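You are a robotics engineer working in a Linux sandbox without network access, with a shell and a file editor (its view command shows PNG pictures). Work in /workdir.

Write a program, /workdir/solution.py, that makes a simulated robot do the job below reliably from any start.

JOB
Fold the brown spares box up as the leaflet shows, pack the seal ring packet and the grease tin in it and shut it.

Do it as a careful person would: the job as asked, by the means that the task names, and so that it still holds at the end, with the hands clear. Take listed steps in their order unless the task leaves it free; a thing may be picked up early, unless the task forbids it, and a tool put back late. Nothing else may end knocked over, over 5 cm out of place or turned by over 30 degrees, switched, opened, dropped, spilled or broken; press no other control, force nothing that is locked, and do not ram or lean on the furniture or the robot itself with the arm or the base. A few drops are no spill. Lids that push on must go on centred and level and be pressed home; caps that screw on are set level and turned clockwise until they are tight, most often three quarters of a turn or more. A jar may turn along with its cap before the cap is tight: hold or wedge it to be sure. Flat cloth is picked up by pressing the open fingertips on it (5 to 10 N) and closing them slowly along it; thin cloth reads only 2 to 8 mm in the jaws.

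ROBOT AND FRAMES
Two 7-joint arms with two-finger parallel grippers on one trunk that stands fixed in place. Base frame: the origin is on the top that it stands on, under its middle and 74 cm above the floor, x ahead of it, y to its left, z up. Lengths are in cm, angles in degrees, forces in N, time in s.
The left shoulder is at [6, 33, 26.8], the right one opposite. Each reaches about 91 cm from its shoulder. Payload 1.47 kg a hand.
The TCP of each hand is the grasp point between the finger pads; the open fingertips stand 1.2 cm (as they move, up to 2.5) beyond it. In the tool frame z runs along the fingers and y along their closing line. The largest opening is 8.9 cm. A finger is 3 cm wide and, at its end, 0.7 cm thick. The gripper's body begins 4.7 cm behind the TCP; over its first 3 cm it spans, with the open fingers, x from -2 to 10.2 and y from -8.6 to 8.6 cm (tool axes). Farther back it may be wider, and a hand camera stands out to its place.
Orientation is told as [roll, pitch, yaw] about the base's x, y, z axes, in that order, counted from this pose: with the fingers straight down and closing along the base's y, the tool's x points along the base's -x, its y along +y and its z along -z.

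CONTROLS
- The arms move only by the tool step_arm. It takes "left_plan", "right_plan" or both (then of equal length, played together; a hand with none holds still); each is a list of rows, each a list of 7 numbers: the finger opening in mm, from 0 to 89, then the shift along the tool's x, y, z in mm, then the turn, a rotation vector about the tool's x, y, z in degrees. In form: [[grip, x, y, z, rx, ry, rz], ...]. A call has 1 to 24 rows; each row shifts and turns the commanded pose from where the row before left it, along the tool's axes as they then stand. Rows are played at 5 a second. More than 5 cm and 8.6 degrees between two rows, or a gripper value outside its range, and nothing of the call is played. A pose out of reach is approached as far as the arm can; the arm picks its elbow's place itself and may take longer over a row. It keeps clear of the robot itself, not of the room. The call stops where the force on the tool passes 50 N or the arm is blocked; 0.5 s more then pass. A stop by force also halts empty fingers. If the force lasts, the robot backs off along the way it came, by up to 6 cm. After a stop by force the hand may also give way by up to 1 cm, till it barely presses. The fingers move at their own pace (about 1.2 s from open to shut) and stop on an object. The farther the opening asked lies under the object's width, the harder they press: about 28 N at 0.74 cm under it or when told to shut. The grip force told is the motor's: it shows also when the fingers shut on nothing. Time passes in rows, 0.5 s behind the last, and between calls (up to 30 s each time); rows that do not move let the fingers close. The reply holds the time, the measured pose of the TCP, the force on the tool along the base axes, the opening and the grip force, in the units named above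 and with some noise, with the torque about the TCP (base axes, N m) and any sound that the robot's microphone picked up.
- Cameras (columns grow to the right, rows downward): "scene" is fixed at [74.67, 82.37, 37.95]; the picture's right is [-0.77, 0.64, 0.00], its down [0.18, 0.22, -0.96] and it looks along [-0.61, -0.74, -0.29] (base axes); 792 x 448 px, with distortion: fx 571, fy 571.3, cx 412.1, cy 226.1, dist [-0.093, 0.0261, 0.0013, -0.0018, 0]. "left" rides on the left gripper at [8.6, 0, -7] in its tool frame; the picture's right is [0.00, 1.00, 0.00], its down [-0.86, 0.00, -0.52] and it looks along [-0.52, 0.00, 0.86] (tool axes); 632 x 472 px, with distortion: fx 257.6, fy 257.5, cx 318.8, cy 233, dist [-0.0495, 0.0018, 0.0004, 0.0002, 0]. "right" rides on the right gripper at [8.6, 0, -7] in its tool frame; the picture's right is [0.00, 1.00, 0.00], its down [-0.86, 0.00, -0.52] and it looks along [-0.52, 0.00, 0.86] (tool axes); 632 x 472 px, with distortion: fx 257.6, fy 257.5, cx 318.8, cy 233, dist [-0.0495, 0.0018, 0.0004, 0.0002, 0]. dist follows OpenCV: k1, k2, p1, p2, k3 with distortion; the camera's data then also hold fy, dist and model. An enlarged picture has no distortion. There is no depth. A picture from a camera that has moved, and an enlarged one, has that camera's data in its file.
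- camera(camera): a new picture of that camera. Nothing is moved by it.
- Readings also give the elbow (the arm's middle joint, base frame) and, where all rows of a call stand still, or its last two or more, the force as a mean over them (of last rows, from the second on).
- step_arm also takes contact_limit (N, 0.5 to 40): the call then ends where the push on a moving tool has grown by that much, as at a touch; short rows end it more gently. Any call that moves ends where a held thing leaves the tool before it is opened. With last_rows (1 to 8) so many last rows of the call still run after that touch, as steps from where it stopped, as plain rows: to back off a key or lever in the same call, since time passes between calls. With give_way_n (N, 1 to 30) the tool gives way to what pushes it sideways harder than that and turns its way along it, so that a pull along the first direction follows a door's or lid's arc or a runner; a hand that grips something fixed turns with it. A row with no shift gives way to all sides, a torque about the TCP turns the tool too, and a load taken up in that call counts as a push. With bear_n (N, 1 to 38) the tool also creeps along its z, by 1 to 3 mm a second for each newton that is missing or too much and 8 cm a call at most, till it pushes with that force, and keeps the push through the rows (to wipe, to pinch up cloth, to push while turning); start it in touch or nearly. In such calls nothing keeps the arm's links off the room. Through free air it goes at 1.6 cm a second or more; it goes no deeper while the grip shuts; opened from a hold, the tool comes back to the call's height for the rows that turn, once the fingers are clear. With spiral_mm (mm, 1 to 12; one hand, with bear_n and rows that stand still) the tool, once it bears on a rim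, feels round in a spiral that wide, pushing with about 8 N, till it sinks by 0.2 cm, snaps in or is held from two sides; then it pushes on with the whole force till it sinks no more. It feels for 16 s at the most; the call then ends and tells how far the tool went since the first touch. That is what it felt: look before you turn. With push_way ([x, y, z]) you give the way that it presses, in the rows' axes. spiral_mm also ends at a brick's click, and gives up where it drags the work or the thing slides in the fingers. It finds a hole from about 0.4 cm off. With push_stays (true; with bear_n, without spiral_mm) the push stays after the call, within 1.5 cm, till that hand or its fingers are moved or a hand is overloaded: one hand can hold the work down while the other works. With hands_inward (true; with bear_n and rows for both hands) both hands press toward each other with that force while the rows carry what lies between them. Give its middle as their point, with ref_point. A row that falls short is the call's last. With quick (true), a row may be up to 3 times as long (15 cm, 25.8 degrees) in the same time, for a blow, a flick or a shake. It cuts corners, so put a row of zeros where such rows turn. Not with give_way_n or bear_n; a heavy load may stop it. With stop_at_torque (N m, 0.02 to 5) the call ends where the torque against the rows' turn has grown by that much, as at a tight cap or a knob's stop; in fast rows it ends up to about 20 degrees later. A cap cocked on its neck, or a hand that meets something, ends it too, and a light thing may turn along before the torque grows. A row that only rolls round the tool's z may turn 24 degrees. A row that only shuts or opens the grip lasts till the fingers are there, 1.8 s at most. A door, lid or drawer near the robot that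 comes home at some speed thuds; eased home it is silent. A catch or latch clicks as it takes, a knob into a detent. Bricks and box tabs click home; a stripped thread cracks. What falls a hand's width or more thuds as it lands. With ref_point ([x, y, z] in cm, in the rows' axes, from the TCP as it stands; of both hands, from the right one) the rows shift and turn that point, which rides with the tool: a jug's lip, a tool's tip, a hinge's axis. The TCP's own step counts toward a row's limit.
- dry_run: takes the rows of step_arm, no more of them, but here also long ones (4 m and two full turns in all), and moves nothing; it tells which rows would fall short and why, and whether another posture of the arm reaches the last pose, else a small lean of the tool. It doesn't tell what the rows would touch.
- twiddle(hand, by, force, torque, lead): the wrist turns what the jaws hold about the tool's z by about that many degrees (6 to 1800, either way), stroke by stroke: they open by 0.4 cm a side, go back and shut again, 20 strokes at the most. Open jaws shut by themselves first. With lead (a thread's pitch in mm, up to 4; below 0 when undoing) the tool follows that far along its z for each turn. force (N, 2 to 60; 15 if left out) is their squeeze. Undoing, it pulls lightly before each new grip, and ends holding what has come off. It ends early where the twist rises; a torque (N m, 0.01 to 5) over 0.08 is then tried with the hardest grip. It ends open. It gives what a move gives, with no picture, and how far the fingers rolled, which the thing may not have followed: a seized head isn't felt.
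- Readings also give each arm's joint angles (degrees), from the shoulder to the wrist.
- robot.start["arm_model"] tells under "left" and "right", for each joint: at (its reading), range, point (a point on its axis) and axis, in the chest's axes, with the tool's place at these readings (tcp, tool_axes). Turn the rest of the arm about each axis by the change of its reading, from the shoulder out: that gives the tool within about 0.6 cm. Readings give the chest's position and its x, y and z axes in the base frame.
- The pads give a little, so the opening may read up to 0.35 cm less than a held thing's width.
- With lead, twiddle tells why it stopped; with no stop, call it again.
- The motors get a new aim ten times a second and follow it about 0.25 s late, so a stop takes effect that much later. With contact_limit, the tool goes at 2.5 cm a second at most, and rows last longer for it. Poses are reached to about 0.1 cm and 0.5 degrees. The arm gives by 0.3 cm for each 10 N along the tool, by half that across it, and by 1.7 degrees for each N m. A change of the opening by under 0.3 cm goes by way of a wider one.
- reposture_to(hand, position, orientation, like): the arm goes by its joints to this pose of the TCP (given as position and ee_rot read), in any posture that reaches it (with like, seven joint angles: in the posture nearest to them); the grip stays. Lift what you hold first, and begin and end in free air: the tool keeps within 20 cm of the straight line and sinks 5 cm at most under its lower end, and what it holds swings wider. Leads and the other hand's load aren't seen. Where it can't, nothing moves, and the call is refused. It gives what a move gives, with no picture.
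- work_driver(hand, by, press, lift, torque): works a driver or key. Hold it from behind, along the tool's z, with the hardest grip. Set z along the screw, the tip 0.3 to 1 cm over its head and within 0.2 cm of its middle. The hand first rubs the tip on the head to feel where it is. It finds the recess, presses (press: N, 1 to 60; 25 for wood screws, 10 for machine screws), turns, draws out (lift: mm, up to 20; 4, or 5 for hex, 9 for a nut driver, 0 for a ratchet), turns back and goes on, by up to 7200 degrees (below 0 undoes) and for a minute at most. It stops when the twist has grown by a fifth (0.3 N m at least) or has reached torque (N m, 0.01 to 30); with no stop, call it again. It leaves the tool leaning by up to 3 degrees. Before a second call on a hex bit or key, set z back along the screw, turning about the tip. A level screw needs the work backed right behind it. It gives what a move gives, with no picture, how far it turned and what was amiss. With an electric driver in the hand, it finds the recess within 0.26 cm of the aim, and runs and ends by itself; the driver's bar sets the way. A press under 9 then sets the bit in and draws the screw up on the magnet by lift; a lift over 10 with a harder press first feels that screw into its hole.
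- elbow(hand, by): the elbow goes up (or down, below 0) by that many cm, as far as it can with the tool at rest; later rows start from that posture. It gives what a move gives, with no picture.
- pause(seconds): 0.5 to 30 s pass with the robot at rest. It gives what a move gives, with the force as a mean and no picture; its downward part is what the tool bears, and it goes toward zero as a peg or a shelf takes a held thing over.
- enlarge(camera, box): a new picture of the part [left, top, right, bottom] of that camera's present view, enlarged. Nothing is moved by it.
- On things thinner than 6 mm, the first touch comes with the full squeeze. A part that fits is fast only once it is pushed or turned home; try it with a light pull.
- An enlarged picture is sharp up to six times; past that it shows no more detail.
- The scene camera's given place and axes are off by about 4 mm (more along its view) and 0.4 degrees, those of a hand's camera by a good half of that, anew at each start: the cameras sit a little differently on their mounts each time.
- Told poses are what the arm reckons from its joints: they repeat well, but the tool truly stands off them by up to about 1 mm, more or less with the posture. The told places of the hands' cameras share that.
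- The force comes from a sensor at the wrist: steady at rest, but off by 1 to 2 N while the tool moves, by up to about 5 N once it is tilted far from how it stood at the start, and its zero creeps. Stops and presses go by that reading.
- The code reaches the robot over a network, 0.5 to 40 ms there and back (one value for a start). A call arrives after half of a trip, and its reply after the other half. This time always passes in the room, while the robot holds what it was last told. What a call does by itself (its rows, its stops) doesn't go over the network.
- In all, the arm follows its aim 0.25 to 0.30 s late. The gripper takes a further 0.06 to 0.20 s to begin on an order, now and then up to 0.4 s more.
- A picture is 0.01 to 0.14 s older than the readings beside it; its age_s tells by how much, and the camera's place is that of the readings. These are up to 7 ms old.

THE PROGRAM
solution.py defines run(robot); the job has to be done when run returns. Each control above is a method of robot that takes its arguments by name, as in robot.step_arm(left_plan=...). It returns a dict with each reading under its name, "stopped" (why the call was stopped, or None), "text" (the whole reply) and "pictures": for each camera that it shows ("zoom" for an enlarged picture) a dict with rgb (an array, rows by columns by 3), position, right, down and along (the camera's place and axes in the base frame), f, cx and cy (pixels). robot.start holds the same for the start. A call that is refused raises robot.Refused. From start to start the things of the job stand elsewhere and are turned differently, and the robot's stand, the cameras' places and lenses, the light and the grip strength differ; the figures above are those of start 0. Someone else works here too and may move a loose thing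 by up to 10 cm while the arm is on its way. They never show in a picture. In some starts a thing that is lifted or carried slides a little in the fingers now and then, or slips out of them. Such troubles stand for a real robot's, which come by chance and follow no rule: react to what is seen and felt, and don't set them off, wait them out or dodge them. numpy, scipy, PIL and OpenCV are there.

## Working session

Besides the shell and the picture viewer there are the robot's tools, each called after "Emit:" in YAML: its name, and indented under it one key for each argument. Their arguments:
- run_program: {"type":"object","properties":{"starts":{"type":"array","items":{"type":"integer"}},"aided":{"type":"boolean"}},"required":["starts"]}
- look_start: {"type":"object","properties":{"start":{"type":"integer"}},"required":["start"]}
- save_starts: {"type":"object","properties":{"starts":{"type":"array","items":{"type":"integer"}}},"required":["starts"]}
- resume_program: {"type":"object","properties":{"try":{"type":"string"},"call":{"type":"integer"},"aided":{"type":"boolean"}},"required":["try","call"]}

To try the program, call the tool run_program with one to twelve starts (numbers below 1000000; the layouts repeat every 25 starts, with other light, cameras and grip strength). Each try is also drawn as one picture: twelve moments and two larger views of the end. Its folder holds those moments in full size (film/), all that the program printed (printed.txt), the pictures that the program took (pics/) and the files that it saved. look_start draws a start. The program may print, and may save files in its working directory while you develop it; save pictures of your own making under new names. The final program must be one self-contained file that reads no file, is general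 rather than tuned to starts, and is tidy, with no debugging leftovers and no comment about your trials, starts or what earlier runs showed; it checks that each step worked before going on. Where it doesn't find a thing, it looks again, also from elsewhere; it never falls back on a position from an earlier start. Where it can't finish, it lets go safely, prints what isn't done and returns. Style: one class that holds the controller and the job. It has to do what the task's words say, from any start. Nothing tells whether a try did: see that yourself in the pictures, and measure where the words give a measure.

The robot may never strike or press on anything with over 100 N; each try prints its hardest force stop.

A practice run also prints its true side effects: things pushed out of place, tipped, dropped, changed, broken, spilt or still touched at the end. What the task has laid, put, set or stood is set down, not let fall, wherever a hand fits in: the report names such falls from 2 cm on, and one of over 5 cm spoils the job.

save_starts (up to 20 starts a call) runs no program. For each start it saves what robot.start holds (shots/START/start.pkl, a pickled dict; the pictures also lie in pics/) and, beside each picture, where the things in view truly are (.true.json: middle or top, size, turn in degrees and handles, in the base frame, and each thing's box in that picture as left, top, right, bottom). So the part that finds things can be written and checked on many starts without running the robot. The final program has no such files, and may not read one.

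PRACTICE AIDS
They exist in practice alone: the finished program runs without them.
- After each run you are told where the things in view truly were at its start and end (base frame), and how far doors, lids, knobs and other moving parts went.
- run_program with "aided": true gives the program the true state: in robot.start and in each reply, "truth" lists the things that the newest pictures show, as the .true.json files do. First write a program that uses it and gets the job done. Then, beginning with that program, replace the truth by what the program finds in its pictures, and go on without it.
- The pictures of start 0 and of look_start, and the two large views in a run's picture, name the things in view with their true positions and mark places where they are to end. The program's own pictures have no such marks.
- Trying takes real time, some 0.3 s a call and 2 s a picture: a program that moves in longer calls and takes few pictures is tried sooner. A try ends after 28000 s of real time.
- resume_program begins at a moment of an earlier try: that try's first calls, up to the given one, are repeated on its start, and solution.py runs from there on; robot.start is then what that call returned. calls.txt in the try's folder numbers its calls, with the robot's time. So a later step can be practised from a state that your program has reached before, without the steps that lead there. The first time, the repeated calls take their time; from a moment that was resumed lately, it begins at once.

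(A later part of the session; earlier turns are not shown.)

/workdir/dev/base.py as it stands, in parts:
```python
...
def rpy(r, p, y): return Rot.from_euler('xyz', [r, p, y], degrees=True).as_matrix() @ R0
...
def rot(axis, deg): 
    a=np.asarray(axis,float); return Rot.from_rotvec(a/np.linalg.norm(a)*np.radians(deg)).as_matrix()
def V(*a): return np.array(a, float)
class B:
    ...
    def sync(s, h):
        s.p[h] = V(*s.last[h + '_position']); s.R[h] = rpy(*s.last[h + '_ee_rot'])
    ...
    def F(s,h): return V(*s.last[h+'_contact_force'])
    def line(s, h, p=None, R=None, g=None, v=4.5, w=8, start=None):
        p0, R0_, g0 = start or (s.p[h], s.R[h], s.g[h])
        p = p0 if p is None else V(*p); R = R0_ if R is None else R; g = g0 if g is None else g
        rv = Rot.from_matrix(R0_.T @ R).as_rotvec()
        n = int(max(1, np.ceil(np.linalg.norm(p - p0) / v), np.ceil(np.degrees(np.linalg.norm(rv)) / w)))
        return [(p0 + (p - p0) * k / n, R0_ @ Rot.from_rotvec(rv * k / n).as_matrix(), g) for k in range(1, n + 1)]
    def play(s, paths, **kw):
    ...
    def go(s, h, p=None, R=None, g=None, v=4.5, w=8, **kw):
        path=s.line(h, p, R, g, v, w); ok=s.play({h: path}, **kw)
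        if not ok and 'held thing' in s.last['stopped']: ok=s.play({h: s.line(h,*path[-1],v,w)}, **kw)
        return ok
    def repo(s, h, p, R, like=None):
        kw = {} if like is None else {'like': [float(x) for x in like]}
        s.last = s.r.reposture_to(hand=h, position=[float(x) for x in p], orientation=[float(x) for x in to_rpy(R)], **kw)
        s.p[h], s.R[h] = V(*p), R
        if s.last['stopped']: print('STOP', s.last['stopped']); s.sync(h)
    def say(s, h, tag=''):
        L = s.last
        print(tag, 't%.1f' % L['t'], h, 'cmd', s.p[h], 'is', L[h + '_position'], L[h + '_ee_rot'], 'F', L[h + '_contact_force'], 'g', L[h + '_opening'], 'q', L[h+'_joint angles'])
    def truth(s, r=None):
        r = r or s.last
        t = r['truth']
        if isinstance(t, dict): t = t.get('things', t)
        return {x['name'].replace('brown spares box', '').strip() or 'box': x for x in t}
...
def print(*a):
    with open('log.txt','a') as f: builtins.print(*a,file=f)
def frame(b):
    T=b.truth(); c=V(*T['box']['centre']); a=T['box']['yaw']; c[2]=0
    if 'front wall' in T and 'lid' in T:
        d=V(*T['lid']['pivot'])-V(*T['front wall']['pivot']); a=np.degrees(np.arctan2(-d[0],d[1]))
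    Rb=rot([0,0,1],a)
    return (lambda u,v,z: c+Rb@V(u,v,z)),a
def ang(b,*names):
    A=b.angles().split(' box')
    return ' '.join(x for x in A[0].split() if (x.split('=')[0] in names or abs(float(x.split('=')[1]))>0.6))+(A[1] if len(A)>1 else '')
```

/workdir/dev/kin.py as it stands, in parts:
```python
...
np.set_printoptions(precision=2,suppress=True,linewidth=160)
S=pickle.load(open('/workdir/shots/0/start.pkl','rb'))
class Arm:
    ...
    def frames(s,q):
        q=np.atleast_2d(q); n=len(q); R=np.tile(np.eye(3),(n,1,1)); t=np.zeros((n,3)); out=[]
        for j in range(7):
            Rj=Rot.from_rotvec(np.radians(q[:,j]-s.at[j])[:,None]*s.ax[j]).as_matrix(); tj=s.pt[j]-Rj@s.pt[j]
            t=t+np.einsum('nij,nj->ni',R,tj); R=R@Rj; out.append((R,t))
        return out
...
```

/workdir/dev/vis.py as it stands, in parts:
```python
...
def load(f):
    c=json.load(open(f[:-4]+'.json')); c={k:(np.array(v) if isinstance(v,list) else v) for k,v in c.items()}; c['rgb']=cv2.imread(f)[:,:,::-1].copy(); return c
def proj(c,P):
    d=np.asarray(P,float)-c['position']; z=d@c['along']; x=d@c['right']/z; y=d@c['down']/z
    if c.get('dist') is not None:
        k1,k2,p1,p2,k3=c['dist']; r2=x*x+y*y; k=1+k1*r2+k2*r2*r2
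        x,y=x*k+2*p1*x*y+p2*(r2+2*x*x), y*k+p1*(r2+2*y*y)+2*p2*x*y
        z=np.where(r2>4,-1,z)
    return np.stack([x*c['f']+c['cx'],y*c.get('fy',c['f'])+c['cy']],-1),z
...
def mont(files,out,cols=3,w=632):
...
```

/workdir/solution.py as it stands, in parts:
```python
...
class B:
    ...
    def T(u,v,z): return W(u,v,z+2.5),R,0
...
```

View /tmp/a.png

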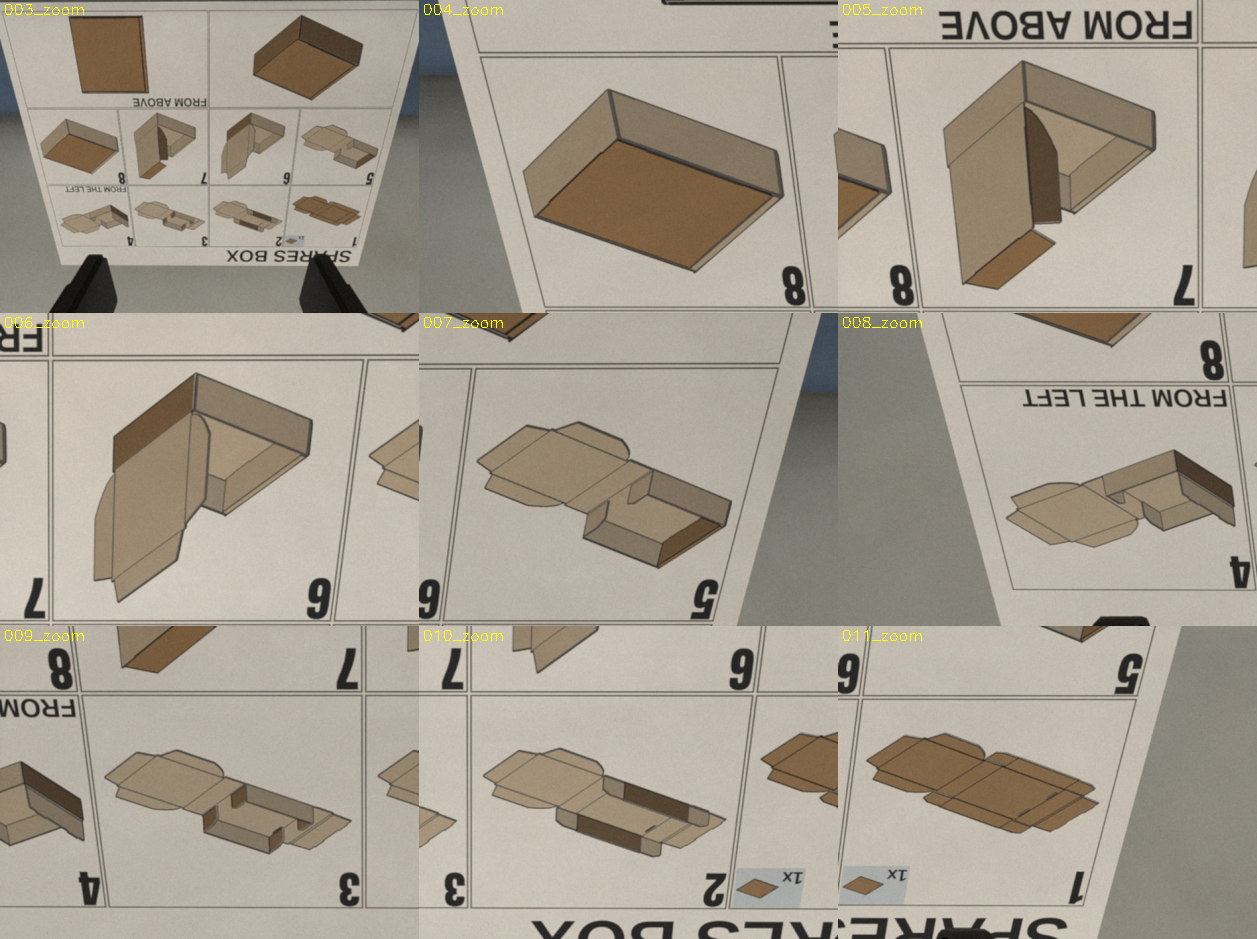

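```bash
cd /workdir; cat > dev/e3.py <<'E'
def rows(b,h,path):
    p0,R_,out=b.p[h],b.R[h],[]
    for p,R,g in path:
        out.append([float(g)]+[float(x) for x in R_.T@(p-p0)*10]+[float(x) for x in Rot.from_matrix(R_.T@R).as_rotvec(degrees=True)]); p0,R_=p,R
    return out
def run(robot):
    b=B(robot)
    def dry(h,path):
        t=time.time(); r=robot.dry_run(**{h+'_plan':rows(b,h,path)}); print(list(r.keys()),r['text'],time.time()-t)
    b.repo('left',(24,14,12),rpy(0,0,-90)); b.say('left')
    b.repo('right',(24,-10,12),rpy(0,0,90)); b.say('right')
    R=rpy(0,0,90)
    dry('right',[(V(24,y,12),R,89) for y in range(-9,15)])
    dry('right',[(V(24,-4,3),R,89)]+[(V(x,-4,3),R,89) for x in range(22,-1,-1)])
    b.repo('left',(34,40,22),rpy(0,0,180)); b.say('left')
    dry('right',[(V(24,0,3),R,89)]+[(V(x,0,3),R,89) for x in range(22,-1,-1)])
    for p,R in (((30,-5,25),rpy(0,75,0)@rot([0,0,1],180)),((10,-12,25),rot([1,0,0],50)@rpy(0,0,-90))):
        try:
            b.repo('right',p,R); b.say('right'); robot.camera(camera='right')
        except robot.Refused as e: print(e)
    robot.camera(camera='scene')
E
cat dev/base.py dev/e3.py > solution.py
```

```text
(no output)
```

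Emit:
run_program:
  starts: [10]
  aided: true

```text
start 10: the program ran to its end; ended at 18 s after 11 calls; force stops 0; side effects: none; picture: runs/014_start10/film.png
truly, at the start (base frame, cm): brown spares box middle [23.7, 7.5, 0.2], turned 1.0 degrees; seal ring packet middle [24.5, -26.1, 0.9], turned 120.0 degrees; brown spares box inside top [23.7, 7.7, 0.3], turned 1.0 degrees; grease tin middle [11.6, -23.1, 0.9], turned -118.0 degrees; brown spares box right side middle [35.6, 7.7, 0.2], turned to 0.0 degrees (shut 90.0, open 0.0); brown spares box right front ear middle [35.7, -4.6, 0.2], turned to -0.0 degrees (shut 90.0, open 0.0); brown spares box right back ear middle [35.4, 19.9, 0.2], turned to 0.0 degrees (shut 90.0, open 0.0); brown spares box front wall middle [23.9, -4.8, 0.2], turned to -0.0 degrees (shut 90.0, open 0.0); brown spares box back wall middle [23.6, 19.9, 0.2], turned to -0.0 degrees (shut 90.0, open 0.0); brown spares box wall top middle [23.9, -7.8, 0.2], turned to -0.0 degrees (shut 90.0, open 0.0); brown spares box inner wall middle [24.0, -10.7, 0.2], turned to -0.0 degrees (shut 90.0, open 0.0); brown spares box right lid wing middle [34.2, 32.1, 0.2], turned to 0.0 degrees (shut 90.0, open 0.0); brown spares box lid middle [23.5, 31.7, 0.2], turned to 0.0 degrees (shut 90.0, open 0.0); brown spares box left side middle [11.9, 7.4, 0.2], turned to 0.0 degrees (shut 90.0, open 0.0); brown spares box left front ear middle [12.1, -4.9, 0.2], turned to -0.0 degrees (shut 90.0, open 0.0); brown spares box left back ear middle [11.8, 19.6, 0.2], turned to 0.0 degrees (shut 90.0, open 0.0)
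truly, at the end (base frame, cm): brown spares box middle [23.7, 7.5, 0.2], turned 1.0 degrees; seal ring packet middle [24.5, -26.1, 0.9], turned 120.0 degrees; brown spares box inside top [23.7, 7.7, 0.3], turned 1.0 degrees; grease tin middle [11.6, -23.1, 0.9], turned -118.0 degrees; brown spares box right lid wing middle [34.2, 32.1, 0.2], turned to 0.0 degrees (shut 90.0, open 0.0); brown spares box lid flap middle [23.3, 43.0, 0.2], turned to 0.0 degrees (shut 90.0, open 0.0); brown spares box lid middle [23.5, 31.7, 0.2], turned to 0.0 degrees (shut 90.0, open 0.0); brown spares box left front ear middle [12.1, -4.9, 0.2], turned to -0.0 degrees (shut 90.0, open 0.0); brown spares box inner wall middle [24.0, -10.7, 0.2], turned to -0.0 degrees (shut 90.0, open 0.0); brown spares box wall top middle [23.9, -7.8, 0.2], turned to -0.0 degrees (shut 90.0, open 0.0); brown spares box front wall middle [23.9, -4.8, 0.2], turned to -0.0 degrees (shut 90.0, open 0.0); brown spares box right back ear middle [35.4, 19.9, 0.2], turned to 0.0 degrees (shut 90.0, open 0.0); brown spares box back wall middle [23.6, 19.9, 0.2], turned to -0.0 degrees (shut 90.0, open 0.0); brown spares box left side middle [11.9, 7.4, 0.2], turned to 0.0 degrees (shut 90.0, open 0.0); brown spares box left lid wing middle [12.7, 31.9, 0.2], turned to 0.0 degrees (shut 90.0, open 0.0); brown spares box right front ear middle [35.7, -4.6, 0.2], turned to -0.0 degrees (shut 90.0, open 0.0)
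truly, parts that move: brown spares box right side turns from 90 (shut) to 0 (open) degrees: 0 at the start, 0 to 0 on the way, 0 at the end; brown spares box right front ear turns from 90 (shut) to 0 (open) degrees: -0 at the start, -0 to -0 on the way, -0 at the end; brown spares box right back ear turns from 90 (shut) to 0 (open) degrees: 0 at the start, 0 to 0 on the way, 0 at the end; brown spares box front wall turns from 90 (shut) to 0 (open) degrees: -0 at the start, -0 to -0 on the way, -0 at the end; brown spares box back wall turns from 90 (shut) to 0 (open) degrees: -0 at the start, -0 to -0 on the way, -0 at the end; brown spares box wall top turns from 90 (shut) to 0 (open) degrees: -0 at the start, -0 to -0 on the way, -0 at the end; brown spares box inner wall turns from 90 (shut) to 0 (open) degrees: -0 at the start, -0 to -0 on the way, -0 at the end; brown spares box right lid wing turns from 90 (shut) to 0 (open) degrees: 0 at the start, 0 to 0 on the way, 0 at the end
```

```bash
cd /workdir; bash dev/l; ls runs/014*/pics
```

```text
 t3.7 left cmd [24. 14. 12.] is [23.99, 14.03, 11.98] [0.3, 0.0, -89.9] F [0.2, -0.3, 0.2] g 8.88 q [139.5, -23.9, -78.0, 140.6, 148.1, -49.2, -5.3]
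 t5.5 right cmd [ 24. -10.  12.] is [23.96, -10.01, 11.96] [0.1, 0.1, 90.1] F [0.0, 0.3, 0.2] g 8.88 q [-6.1, -46.9, 59.5, 157.6, 46.1, 60.7, 106.0]
['stopped', 'text', 'right hand would fall short', 'truth', 'pictures'] right hand would fall short: row 9, 10, 11, 12, 13, 14, 15, 16, 17, 18, 19, 20, 21, 22, 23, 24 (row 9: the arm would meet the other arm; short by 0.5 cm and 0.0 degrees; no clear posture reaches the last pose from here) 0.6788370609283447
['stopped', 'text', 'right hand would fall short', 'truth', 'pictures'] right hand would fall short: row 15, 16, 17, 18, 19, 20, 21, 22, 23, 24 (row 15: the arm would meet the robot's body; short by 1.3 cm and 0.0 degrees; no clear posture reaches the last pose from here) 0.40370655059814453
 t10.9 left cmd [34. 40. 22.] is [34.01, 39.98, 22.03] [0.1, -0.1, 179.9] F [-0.2, -0.1, 0.0] g 8.88 q [-98.3, 37.2, 111.3, 127.2, 143.9, -72.1, -149.7]
['stopped', 'text', 'right hand would fall short', 'truth', 'pictures'] right hand would fall short: row 13, 14, 15, 16, 17, 18, 19, 20, 21, 22, 23, 24 (row 13: the arm would meet the robot's body; short by 0.8 cm and 0.0 degrees; no clear posture reaches the last pose from here) 0.7309536933898926
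 t13.2 right cmd [30. -5. 25.] is [29.99, -5.02, 25.02] [-1.3, -75.0, -178.9] F [0.8, 4.3, 1.6] g 8.88 q [18.7, 29.9, 11.2, 93.5, 31.4, 123.2, 32.1]
 t17.5 right cmd [ 10. -12.  25.] is [9.99, -12.04, 24.93] [0.2, 50.0, -89.7] F [-0.2, 0.2, 0.5] g 8.88 q [37.5, -63.7, -14.6, 170.0, -141.6, -52.8, 99.5]
000_left.json
000_left.png
000_right.json
000_right.png
000_scene.json
000_scene.png
010_right.json
010_right.png
013_right.json
013_right.png
014_scene.json
014_scene.png
```

```bash
cd /workdir; python3 dev/vis.py 2 800 runs/014*/pics/01*.png runs/014*/film/$(ls runs/014*/film | sed -n 5p); ls runs/014*/film
```

```text
00_0s.png
01_0s.png
02_5s.png
03_5s.png
04_11s.png
05_11s.png
06_18s.png
07_18s.png
08_18s.png
09_18s.png
10_18s.png
11_18s.png
```

View /tmp/a.png

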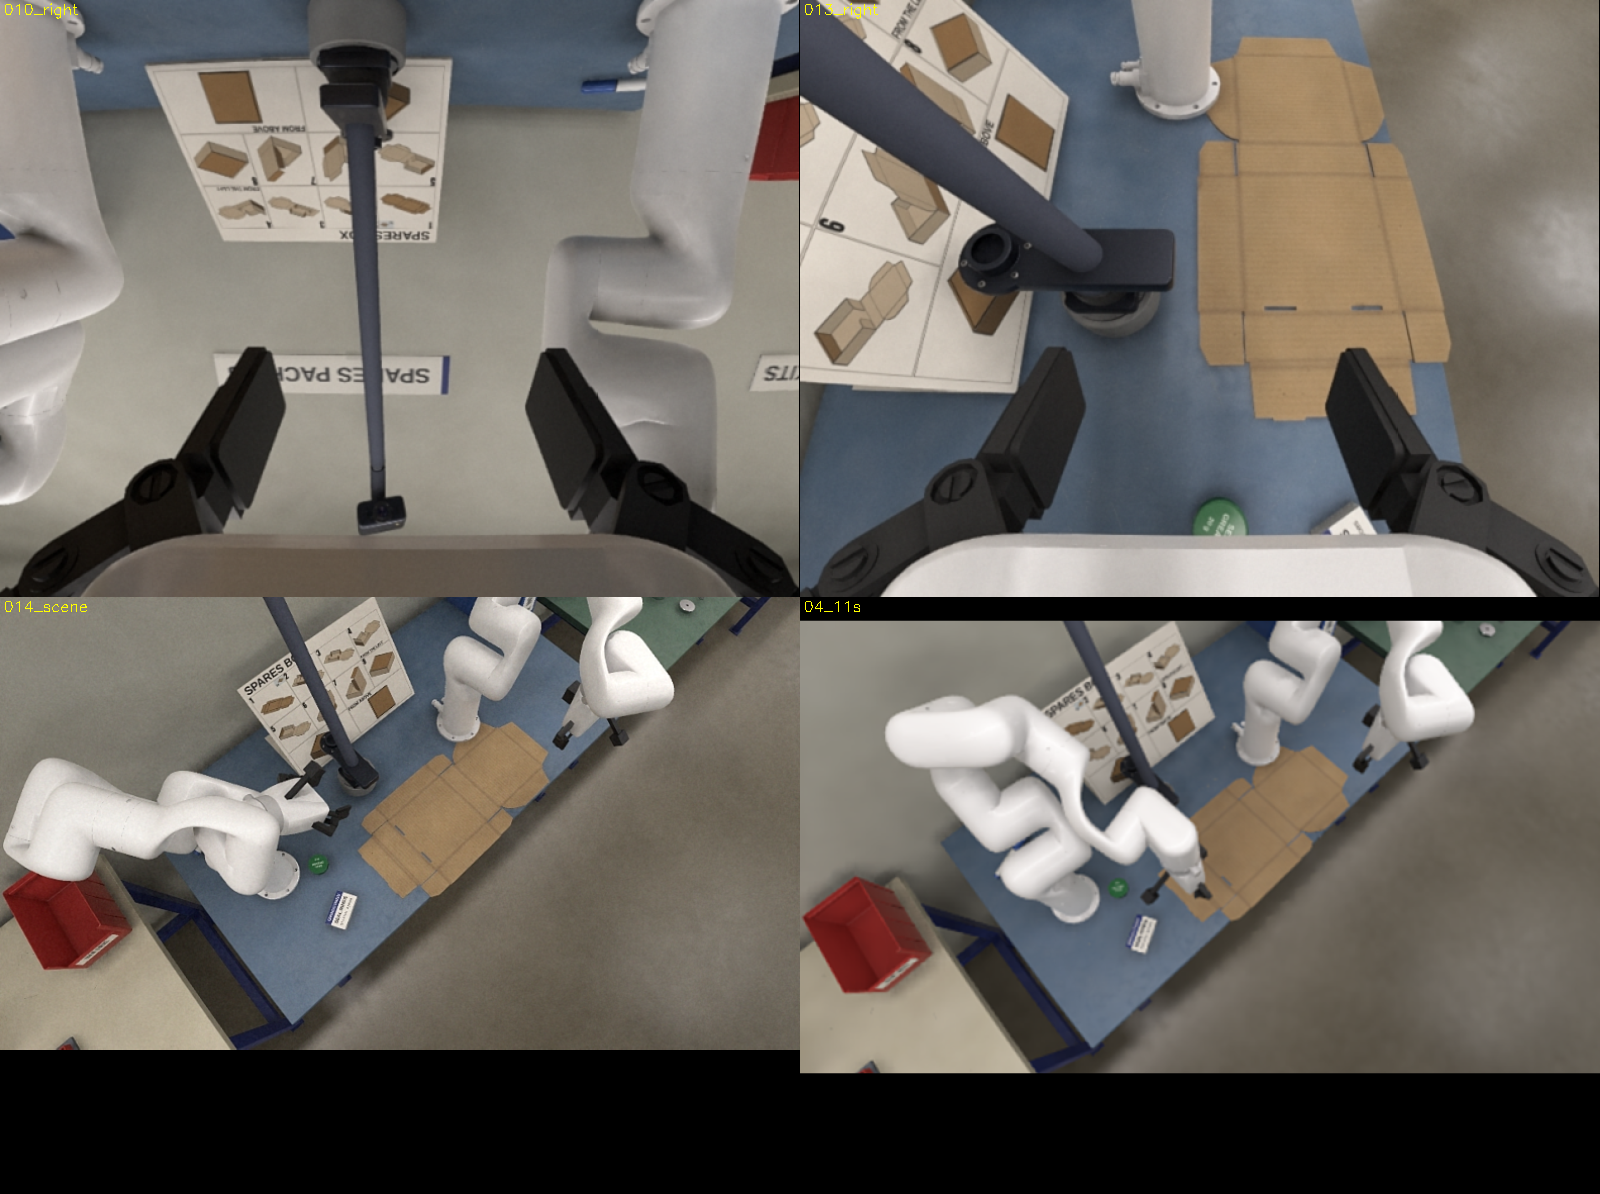

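```bash
cd /workdir; cat > /tmp/o.py <<'E'
import sys; sys.path.insert(0,'dev')
from kin import *; from vis import *
c=load('runs/014_start10/pics/013_right.png')
def ray(c,u,v): return c['along']+c['right']*(u-c['cx'])/c['f']+c['down']*(v-c['cy'])/c['f']
for u,v in ((285,255),(0,45),(372,255),(165,255)):
    p=cv2.undistortPoints(np.array([[[u/1.266,v/1.266]]]),np.array([[c['f'],0,c['cx']],[0,c['f'],c['cy']],[0,0,1]]),c['dist'])[0,0]
    d=c['along']+c['right']*p[0]+c['down']*p[1]; print(c['position']-d*c['position'][1]/d[1])
SP=[(0,0,0,20,4.8),(0,0,0,26.8,5),(0,0,5,26.8,5),(1,0,9,26.8,4.7),(1,0,9,33,4.5),(1,0,8,39,4.5),(1,0,2,41,5),(1,0,0,46,4.5),
(2,0,0,51,4.5),(2,5.25,0,56,4.8),(2,5.25,-4,56,4.8),(3,5.25,-8,56,4.5),(3,2,-8,61,4.5),(3,-2,-7,66,4.5),(3,-2.5,-1,68,4.5),(3,-2.5,0,73,4),
(4,-2.5,0,77,4),(4,-2.5,4,83,3.5),(4,-2.5,4,90.4,4),(5,-2.5,0,90.4,4),(5,-10.1,0,90.4,4.2),(5,-10.1,0,96,4.2),(6,-10.1,0,102,4.2)]
ims=[]
for f,st in [('shots/%d/pics/000_scene.png'%k,pickle.load(open('shots/%d/start.pkl'%k,'rb'))) for k in (8,13,23)]+[('runs/014_start10/pics/014_scene.png',{'left_joint angles':[-98.3, 37.2, 111.3, 127.2, 143.9, -72.1, -149.7],'right_joint angles':[37.5, -63.7, -14.6, 170.0, -141.6, -52.8, 99.5]})]:
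    c=load(f); im=cv2.imread(f)
    for h in ('left','right'):
        a=Arm(S,h); F0=a.frames(np.zeros(7)); F=a.frames(np.array(st[h+'_joint angles']))
        for j,x,y,z,r in SP:
            p=np.array([6+x,(33 if h=='left' else -33)+y,z]); p=F[j][0][0]@(F0[j][0][0].T@(p-F0[j][1][0]))+F[j][1][0]
            uv,d=proj(c,p); cv2.circle(im,tuple(int(x) for x in uv),int(r*c['f']/d),[(0,0,255),(0,200,0),(255,0,0)][j%3],1)
    ims.append(im)
mont(ims,'/tmp/a.png',2,792)
E
python3 /tmp/o.py
```

```text
[ 0.2   0.   11.43]
[-4.52  0.   29.07]
[ 7.48  0.   11.41]
[-10.14  -0.    11.57]
```

View /tmp/a.png

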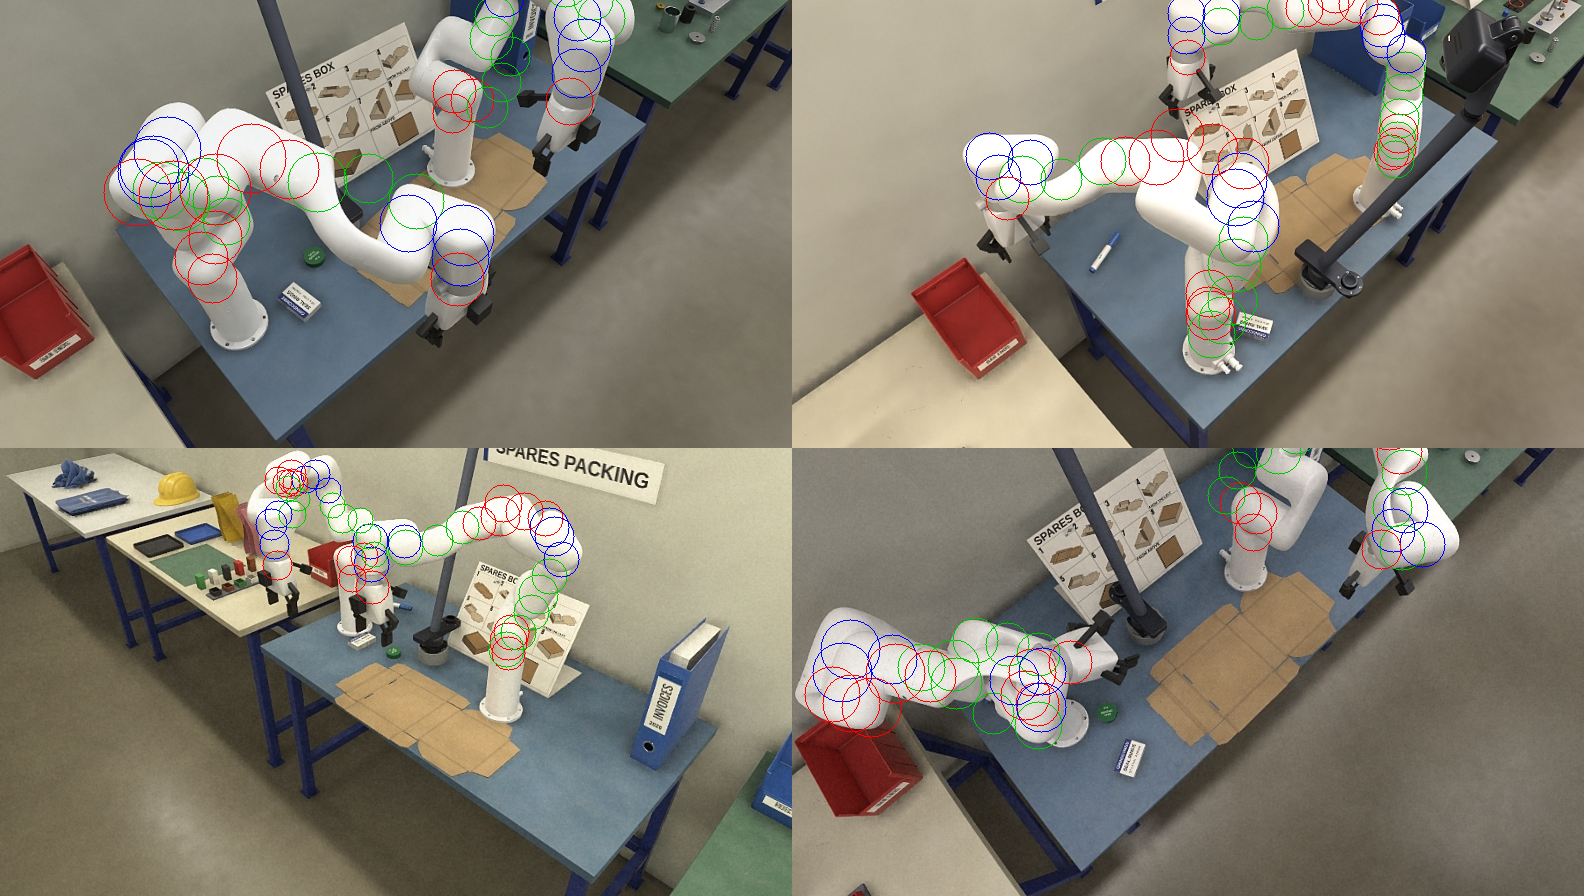

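```bash
cd /workdir; python3 - <<'E'
s=open('/tmp/o.py').read()
i=s.index('SP=['); j=s.index('ims=[]')
s=s[:i]+'''SP=[(0,0,0,20,4.8),(0,0,0,26.8,5),(0,0,-5,26.8,5),(1,0,-10.5,26.8,5),(1,0,-10.5,33,4.5),(1,0,-10,39,4.8),(1,0,-5,39,4.5),(1,0,0,39.5,5),(1,0,0,46,4.5),
(2,0,0,51,4.5),(2,5.25,0,56,4.8),(2,5.25,4.5,56,4.6),(3,5.25,9,56,4.7),(3,1.5,9,60.5,4.3),(3,-2.5,8.5,65,4.6),(3,-2.5,4,65,4.3),(3,-2.5,0,66,4.6),(3,-2.5,0,72,4.2),
(4,-2.5,-1,77,4),(4,-2.5,-6,83,3.3),(4,-2.5,-6,90.4,4),(5,-2.5,2,90.4,4.3),(5,-6,3,90.4,4.2),(5,-10.1,0,89,4.6),(5,-10.1,0,96,4.2),(6,-10.1,0,102,4.2)]
'''+s[j:]
s=s.replace('(8,13,23)','(8,2,18)')
open('/tmp/o.py','w').write(s)
E
python3 /tmp/o.py >/dev/null
```

```text
(no output)
```

View /tmp/a.png

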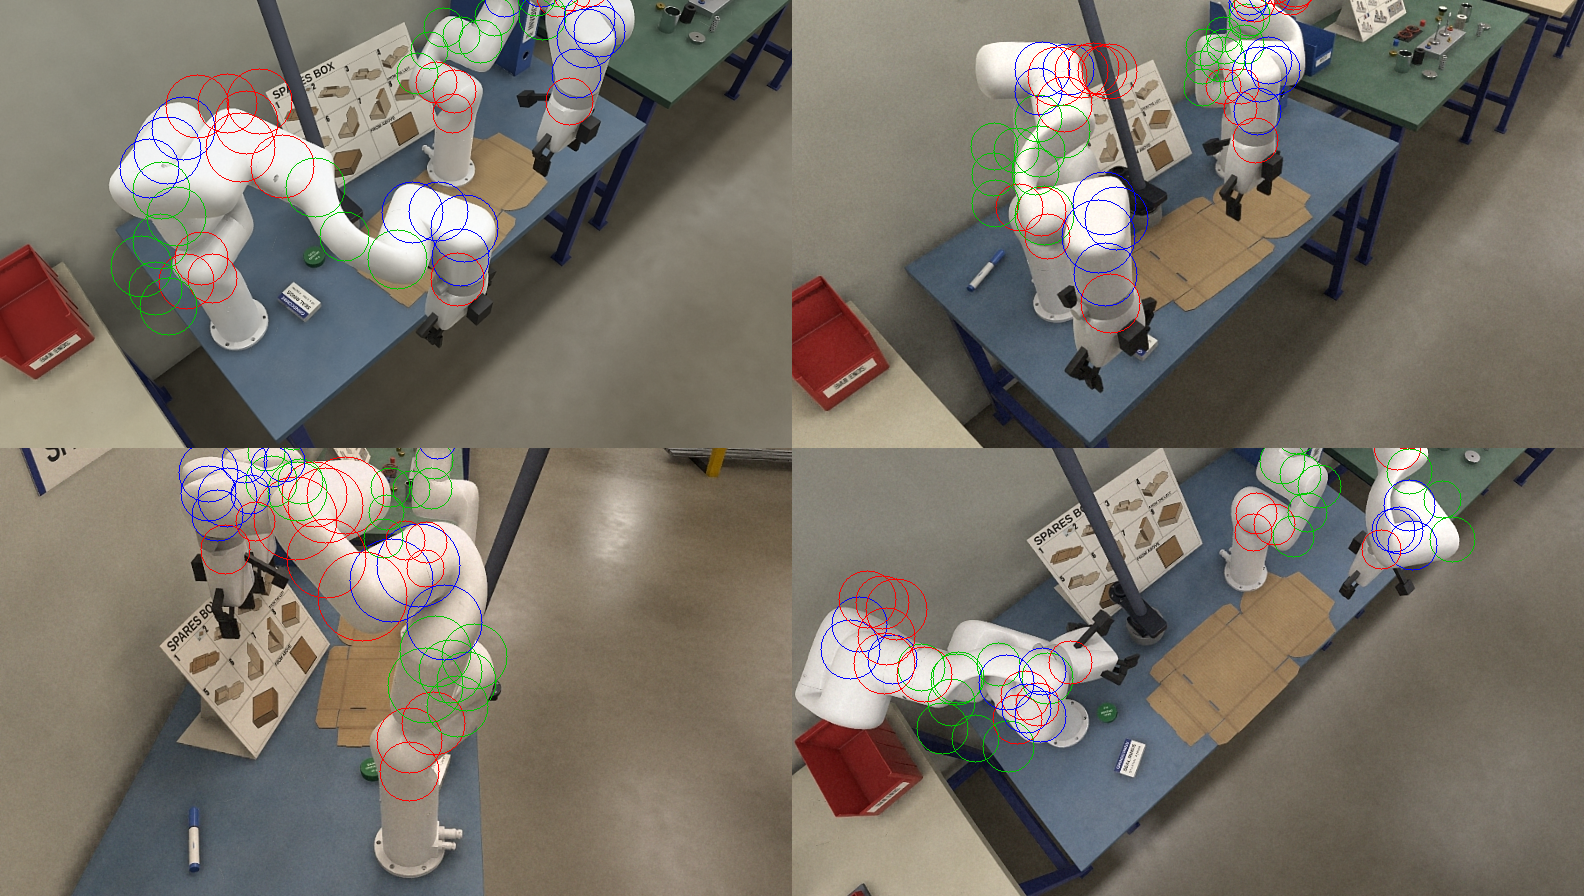

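```bash
cd /workdir; cat > dev/plan.py <<'E'
HANDS = ('left', 'right')
OTHER = {'left': 'right', 'right': 'left'}
# Balls that cover the right arm at zero readings, from its foot: (link, x, y, z, radius). The left arm is its mirror image.
LINK_BALLS = np.array([
    (0, 0, 0, 5, 5), (0, 0, 0, 10, 4.8), (0, 0, 0, 15, 4.8), (0, 0, 0, 21, 4.8), (0, 0, 0, 26.8, 5), (0, 0, 5, 26.8, 5),
    (1, 0, 10.5, 26.8, 5.3), (1, 0, 10.5, 33, 4.8), (1, 0, 10, 39, 5), (1, 0, 5, 39, 4.5), (1, 0, 0, 39.5, 5), (1, 0, 0, 46, 4.5),
    (2, 0, 0, 51, 4.5), (2, 5.25, 0, 56, 5), (2, 5.25, -4.5, 56, 4.6),
    (3, 5.25, -9, 56, 5), (3, 1.5, -9, 60.5, 4.6), (3, -2.5, -8.5, 65, 4.8), (3, -2.5, -4, 65, 4.3), (3, -2.5, 0, 66, 4.6), (3, -2.5, 0, 72, 4.2),
    (4, -2.5, -1, 77, 4), (4, -2.5, -6, 83, 3.3), (4, -2.5, -6, 90.4, 4),
    (5, -2.5, 2, 90.4, 4.5), (5, -6, 3, 90.4, 4.2), (5, -10.1, 0, 89, 4.8), (5, -10.1, 0, 95, 4.3), (5, -10.1, 0, 100, 4.3)])
# Balls that cover a hand, in its tool frame: (x, y, z, radius, share of the opening that adds to y).
HAND_BALLS = np.array([(0, 2.2, -10, 3.6, 0), (0, -2.2, -10, 3.6, 0), (-3.8, 0, -10, 2.8, 0), (9.2, 0, -8, 2.9, 0), (6.5, 0, -12, 2, 0)]
                      + [(0, s * y, z, r, s * k) for s in (-1, 1) for y, z, r, k in ((3.3, -5.5, 2, .4), (0.3, -2, 1.5, .5), (0, .3, 1.2, .5))])
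POLE_BALLS = np.array([(0, 0, 2, 4.9), (5.3, 0, 10, 3), (1.5, 0, 9, 3.5), (-3, 0, 10, 3), (-7, 0, 10, 3.5)]
                      + [(0.2 - .268 * z, 0, 11.4 + z, 2.4) for z in range(3, 75, 3)])


class Arm:
    def __init__(s, start, h):
        m = start['arm_model'][h]; s.h = h
        chest, axes = V(*start['chest position']), np.array(start['chest axes'])
        s.at = np.array(m['at']); s.rng = np.array(m['range']); s.pt = np.array(m['point']) @ axes + chest
        s.ax = np.array(m['axis']) @ axes; s.ax /= np.linalg.norm(s.ax, axis=1)[:, None]
        s.K = np.array([np.cross(np.eye(3), a) for a in s.ax])
        s.tcp = np.array(m['tcp']) @ axes + chest; s.R = (np.array(m['tool_axes']) @ axes).T
        R, t = s.frames(np.zeros((1, 7))); s.link = LINK_BALLS[:, 0].astype(int)
        p = (LINK_BALLS[:, 1:4] + (6, -33, 0)) * (1, 1 if h == 'right' else -1, 1)
        s.ball = np.einsum('bji,bj->bi', R[0, s.link], p - t[0, s.link])
        s.rad = np.r_[LINK_BALLS[:, 4], HAND_BALLS[:, 3]]

    def frames(s, q):
        a = np.radians(q - s.at)[..., None, None]
        J = np.eye(3) + np.sin(a) * s.K + (1 - np.cos(a)) * (s.K @ s.K)
        T = s.pt - np.einsum('njab,jb->nja', J, s.pt)
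        for j in range(1, 7):
            T[:, j] = T[:, j - 1] + np.einsum('nab,nb->na', J[:, j - 1], T[:, j]); J[:, j] = J[:, j - 1] @ J[:, j]
        return J, T

    def ik(s, p, R, q, it):
        for k in range(it + 1):
            J, T = s.frames(q)
            p1 = J[:, 6] @ s.tcp + T[:, 6]
            e = np.c_[(p - p1) / 30, Rot.from_matrix(R @ (J[:, 6] @ s.R).transpose(0, 2, 1)).as_rotvec()]
            if k == it: return q, np.linalg.norm(e, axis=1)
            P = np.einsum('njab,jb->nja', J, s.pt) + T; A = np.einsum('njab,jb->nja', J, s.ax)
            G = np.concatenate([np.cross(A, p1[:, None] - P) / 30, A], 2)
            d = np.degrees(G @ np.linalg.solve(G.transpose(0, 2, 1) @ G + 1e-4 * np.eye(6), e[..., None]))[..., 0]
            q = np.clip(q + d / np.maximum(1, abs(d).max(1, keepdims=True) / 25), *s.rng.T)

    def balls(s, q, g):
        J, T = s.frames(q)
        hand = HAND_BALLS[:, :3] + np.outer(HAND_BALLS[:, 4] * g / 10, (0, 1, 0))
        link = np.r_[s.link, [6] * len(hand)]
        return np.einsum('nkab,kb->nka', J[:, link], np.r_[s.ball, hand @ s.R.T + s.tcp]) + T[:, link]

    def clearance(s, q, g, obstacles):
        c = s.balls(q, g)
        def gap(a, ra, b, rb):
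            d2 = (a * a).sum(-1)[..., :, None] + (b * b).sum(-1)[..., None, :] - 2 * a @ np.swapaxes(b, -1, -2)
            return (np.sqrt(np.maximum(d2, 0)) - ra[:, None] - rb).min((1, 2))
        return np.stack([gap(c[:, 5:], s.rad[5:], obstacles[:, :3], obstacles[:, 3]), gap(c[:, 22:], s.rad[22:], c[:, :12], s.rad[:12]),
                         (c[:, 5:-4, 2] - s.rad[5:-4]).min(1) + 1, (c[:, :, 0] - s.rad).min(1) + 27,
                         np.minimum(q - s.rng[:, 0], s.rng[:, 1] - q).min(1) / 3])

    def postures(s, p, R, n=80):
        q, e = s.ik(p, R, np.random.default_rng(0).uniform(*(s.rng.T * .8), (n, 7)), 30)
        return q[e < 1e-3]
E
cat > /tmp/r.py <<'E'
exec(open('dev/base.py').read().split('import builtins')[0]); exec(open('dev/plan.py').read())
S=pickle.load(open('shots/0/start.pkl','rb')); a=Arm(S,'left')
t=time.time()
for yaw in (180,-90,90):
  print(yaw)
  for x in (2,6,10,14,18,22,26):
    row=[]
    for y in (33,26,22,18,14,10,6,0,-6,-12,-20,-28,-34):
        q=a.postures(V(x,y,3),rpy(0,0,yaw)); row.append('%5.1f'%a.clearance(q,0,POLE_BALLS).min(0).max() if len(q) else '   --')
    print('%3d'%x,*row)
print(time.time()-t)
E
python3 /tmp/r.py
```

```text
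180
  2    --  -1.8   1.5   0.8   0.6   1.2  -2.7  -4.0  -2.7   3.2   4.5   4.5   4.5
  6    --    --   0.6   1.3   1.6   1.8  -1.8  -2.8  -1.8   3.7   4.5   4.5   4.5
 10    --  -1.8   0.9   3.6   2.1   3.0   0.1  -2.7   0.1   4.5   4.5   4.5   4.5
 14    --   0.8   1.5   4.2   4.4   4.5   2.5  -0.1   2.5   4.5   4.5   4.5   4.5
 18   0.8   2.8   3.4   4.5   4.5   4.5   4.5   3.6   4.5   4.5   4.5   4.5   4.5
 22   4.5   4.5   4.5   4.5   4.5   4.5   4.5   4.5   4.5   4.5   4.5   4.5   4.5
 26   4.5   4.5   4.5   4.5   4.5   4.5   4.5   4.5   4.5   4.5   4.5   4.5   4.5
-90
  2    --  -3.0  -3.2  -0.6   2.9   1.1  -1.7  -4.5  -2.6  -2.9   4.5   4.5   4.5
  6    --  -6.3  -5.6  -1.8   2.1   1.1  -2.0  -4.2  -2.5  -2.8   4.5   4.5   4.5
 10    --  -4.0  -3.2  -0.6   2.9   2.5   0.2  -2.9  -0.1  -0.3   4.5   4.5   4.5
 14  -2.3   0.6   0.5   2.2   4.5   4.5   2.7   0.6   2.7   3.3   4.5   4.5   4.5
 18   1.6   3.8   4.4   4.5   4.5   4.5   4.5   4.3   4.5   4.5   4.5   4.5   4.5
 22   2.7   4.5   4.5   4.5   4.5   4.5   4.5   4.5   4.5   4.5   4.5   4.5   4.5
 26   4.5   4.5   4.5   4.5   4.5   4.5   4.5   4.5   4.5   4.5   4.5   4.5   4.5
90
  2    --  -2.1   0.8   2.6  -1.2  -4.2  -2.6  -4.5  -1.7   2.8   4.5   4.5   4.5
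  6    --  -3.8  -0.1   3.0  -0.9  -4.4  -2.5  -4.2  -2.0   3.0   4.5   4.5   4.5
 10    --  -2.1   0.9   2.2   0.9  -1.0  -0.1  -2.9   0.2   4.1   4.5   4.5   4.5
 14  -2.3   0.9   3.3   4.5   4.1   2.9   2.7   0.6   2.7   4.5   4.5   4.5   4.5
 18   1.6   3.8   4.5   4.5   4.5   4.5   4.5   4.3   4.5   4.5   4.5   4.5   4.5
 22   4.4   4.5   4.5   4.5   4.5   4.5   4.5   4.5   4.5   4.5   4.5   4.5   4.5
 26   4.5   4.5   4.5   4.5   4.5   4.5   4.5   4.5   4.5   4.5   4.5   4.5   4.5
4.764020204544067
```

```bash
cd /workdir
cat > dev/mot.py <<'E'
UP=V(0,0,1)
class M(B):
    def __init__(s, robot):
        B.__init__(s, robot)
        st = robot.start if 'arm_model' in robot.start else START
        s.arm = {h: Arm(st, h) for h in HANDS}; s.room = np.zeros((0, 4))
    def q(s, h): return V(*s.last[h + '_joint angles'])[None]
    def obstacles(s, h):
        o = OTHER[h]; a = s.arm[o]
        return np.r_[POLE_BALLS, s.room, np.c_[a.balls(s.q(o), s.g[o])[0], a.rad]]
    def dense(s, path, v=3, w=10):
        out = [path[0]]
        for x in path[1:]: out += s.line(None, *x, v, w, start=out[-1])
        return out
    def roll(s, h, q, path):
        a, ob, worst = s.arm[h], s.obstacles(h), np.full((6,len(q)), 9.)
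        for p, R, g in s.dense(path):
            q1, e = a.ik(p, R, q, 3)
            worst = np.minimum(worst, np.r_[a.clearance(q1, g, ob), [np.minimum(6 - e * 2000, 8 - abs(q1 - q).max(1) / 4)]]); q = q1
        return q, worst
    def here(s,h): return (s.p[h], s.R[h], s.g[h])
    def reach(s, h, path, enough=2):
        p, R, g = path[0]; a = s.arm[h]
        z = max(p[2], s.p[h][2])
        direct = [s.here(h), (V(*s.p[h][:2], z), s.R[h], s.g[h]), (V(*p[:2], z), R, g), path[0]]
        q, c0 = s.roll(h, s.q(h), direct + path)
        if c0.min() < enough:
            qs = a.postures(p, R, 120); _, c = s.roll(h, qs, path)
            side = 1 if h == 'left' else -1
            stage = (V(32, side * 22, 30), R, g)
            back = [path[0], (p + (0,0,4), R, g), stage]
            q1, c1 = s.roll(h, qs, back); c = np.minimum(c, c1)
            score = np.minimum(c.min(0), 3) - abs(q1 - s.q(h)).sum(1) / 600
            print(' reach', h, 'direct', c0[:,0], 'best', c[:,score.argmax()])
            if c.min(0).max() > c0.min() + .3:
                s.go(h, s.p[h] + (0, 0, 4)); s.go(h, stage[0], g=g)
                for k in np.argsort(-score)[:6]:
                    try: s.repo(h, stage[0], R, q1[k]); break
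                    except s.r.Refused as e: print(' refused', str(e)[:150])
                if abs(s.q(h)-q1[k]).max()>5: print(' posture off', s.q(h)[0]-q1[k])
                direct = back[::-1]
        return s.run(h, direct)
    def run(s, h, path, v=4.5, w=8, **kw):
        rows=s.dense([s.here(h)] + path, v, w)[1:]
        ok=s.play({h: rows}, **kw)
        if not ok and 'held thing' in s.last['stopped']:
            k=int(np.argmin([np.linalg.norm(r[0]-s.p[h]) for r in rows])); return s.run(h,rows[k:],v,w,**kw)
        if 'short' in s.last['text']: print(' SHORT',[l for l in s.last['text'].split('\n') if 'short' in l]); s.sync(h)
        return ok
    def wait(s, t): s.last = s.r.pause(seconds=t)
    def locate(s):
        T = s.truth()
        if 'box' in T: s.W, s.a = frame(s); s.Rb = rot(UP, s.a)
    def P(s, u, v, z, yaw, tu=0, tv=0, g=0, pt=(0, 0, 0)):
        """tool pose: fingertip point pt at (u,v,z); camera toward yaw (box frame); top leaning tu toward +u, tv toward +v"""
        R = s.Rb @ rot([0, 1, 0], tu) @ rot([-1, 0, 0], tv) @ rpy(0, 0, yaw + 180)
        return s.W(u, v, z) - R @ (V(*pt) + (0, 0, tip(g))), R, g
    def hold(s, h, pose, f):
        p, R, g = pose
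        s.reach(h, [up(pose, 9), pose]); s.run(h, [up(pose, .5)]); s.run(h, [up(pose,-.03*f)], v=.3)
        print('hold', h, s.F(h))
    def show(s,h,tag='',*names): print(tag,'t%.0f'%s.last['t'],s.F(h),s.F(OTHER[h]),ang(s,*names),[l for l in s.last['text'].split('\n') if 'click' in l or 'sound' in l or 'heard' in l] or '')
def tip(g): return float(np.interp(g, [0, 30, 50, 70, 89], [2.5, 2.5, 2.35, 1.9, 1.2]))
def up(x, d): return (x[0] + (0, 0, d), x[1], x[2])
def cs(a): return np.cos(np.radians(a)), np.sin(np.radians(a))
E
python3 - <<'E'
import pickle
S=pickle.load(open('/workdir/shots/0/start.pkl','rb'))
open('/workdir/dev/start.py','w').write('START='+repr({k:S[k] for k in ('arm_model','chest position','chest axes')})+'\n')
E
cat > dev/mk <<'E'
#!/bin/bash
cd /workdir; cat dev/base.py dev/start.py dev/plan.py dev/mot.py "$@" > solution.py; python3 -m py_compile solution.py
E
cat > dev/e4.py <<'E'
def side(b,h,s,v,yaw):
    k=s*(1 if yaw==90 else -1)
    def P(u,z,t=0): return b.P(s*u,v,z,yaw,tu=s*t,g=89,pt=(0,4.44*k,0))
    def A(th):
        c,n=cs(th)
        return P(9.15+5.2*c,max(.4,5.2*n-1.3)) if th<=90 else P(9.15+3.9*c,.15+3.9*n)
    lift=[P(9.15+4.55*cs(t)[0],4.55*cs(t)[1]-.03,3) for t in range(0,43,6)]
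    arc=[A(t) for t in np.linspace(14,137,13)]
    b.reach(h,[P(15,8,3),P(15,0,3)]+lift+arc)
    b.run(h,[P(14.9,.5,3)]); b.run(h,[P(14.9,-.03,3)],v=.2); b.show(h,'down')
    b.run(h,lift[:1],v=.3); b.show(h,'push')
    b.run(h,lift[1:]); b.show(h,'lift')
    b.run(h,[P(15.3,2.5),P(15.3,.4)]); b.show(h,'rest')
    b.run(h,arc); b.wait(5); b.show(h,'over')
    b.run(h,arc[:3:-1]+[up(arc[4],5)]); b.show(h,'done')
def ear(b,h,s,e,yaw):
    def E(th):
        c,n=cs(th); r=4.2; o=np.interp(th,[0,90,180],[1.3,1.5,1.3]); z=1.5
        return b.P(s*(9.4-r*n+o*c),e*(9.3+r*c+o*n),z,yaw,tu=s*np.interp(th,[0,60,150],[12,10,0]),tv=e*8)
    arc=[E(t) for t in range(-15,151,15)]
    b.reach(h,[up(arc[0],7)]+arc); b.run(h,arc[:1])
    for k in (1,4,7,10): b.run(h,arc[k:k+3]); b.show(h,'ear')
    b.wait(3); b.run(h,arc[:4:-1]+[up(arc[5],7)]); b.show(h,'done')
def run(robot):
    b=M(robot); b.locate(); F,K='right','left'
    b.hold(F,b.P(0,-1,.3,-90,tv=-25,g=89),25)
    for s in (1,-1): b.locate(); side(b,K,s,5,90)
    b.run(F,[up(b.here(F),.3)])
    for s in (-1,1): b.locate(); ear(b,K,s,1,90)
E
bash dev/mk dev/e4.py
```

```text
(no output)
```

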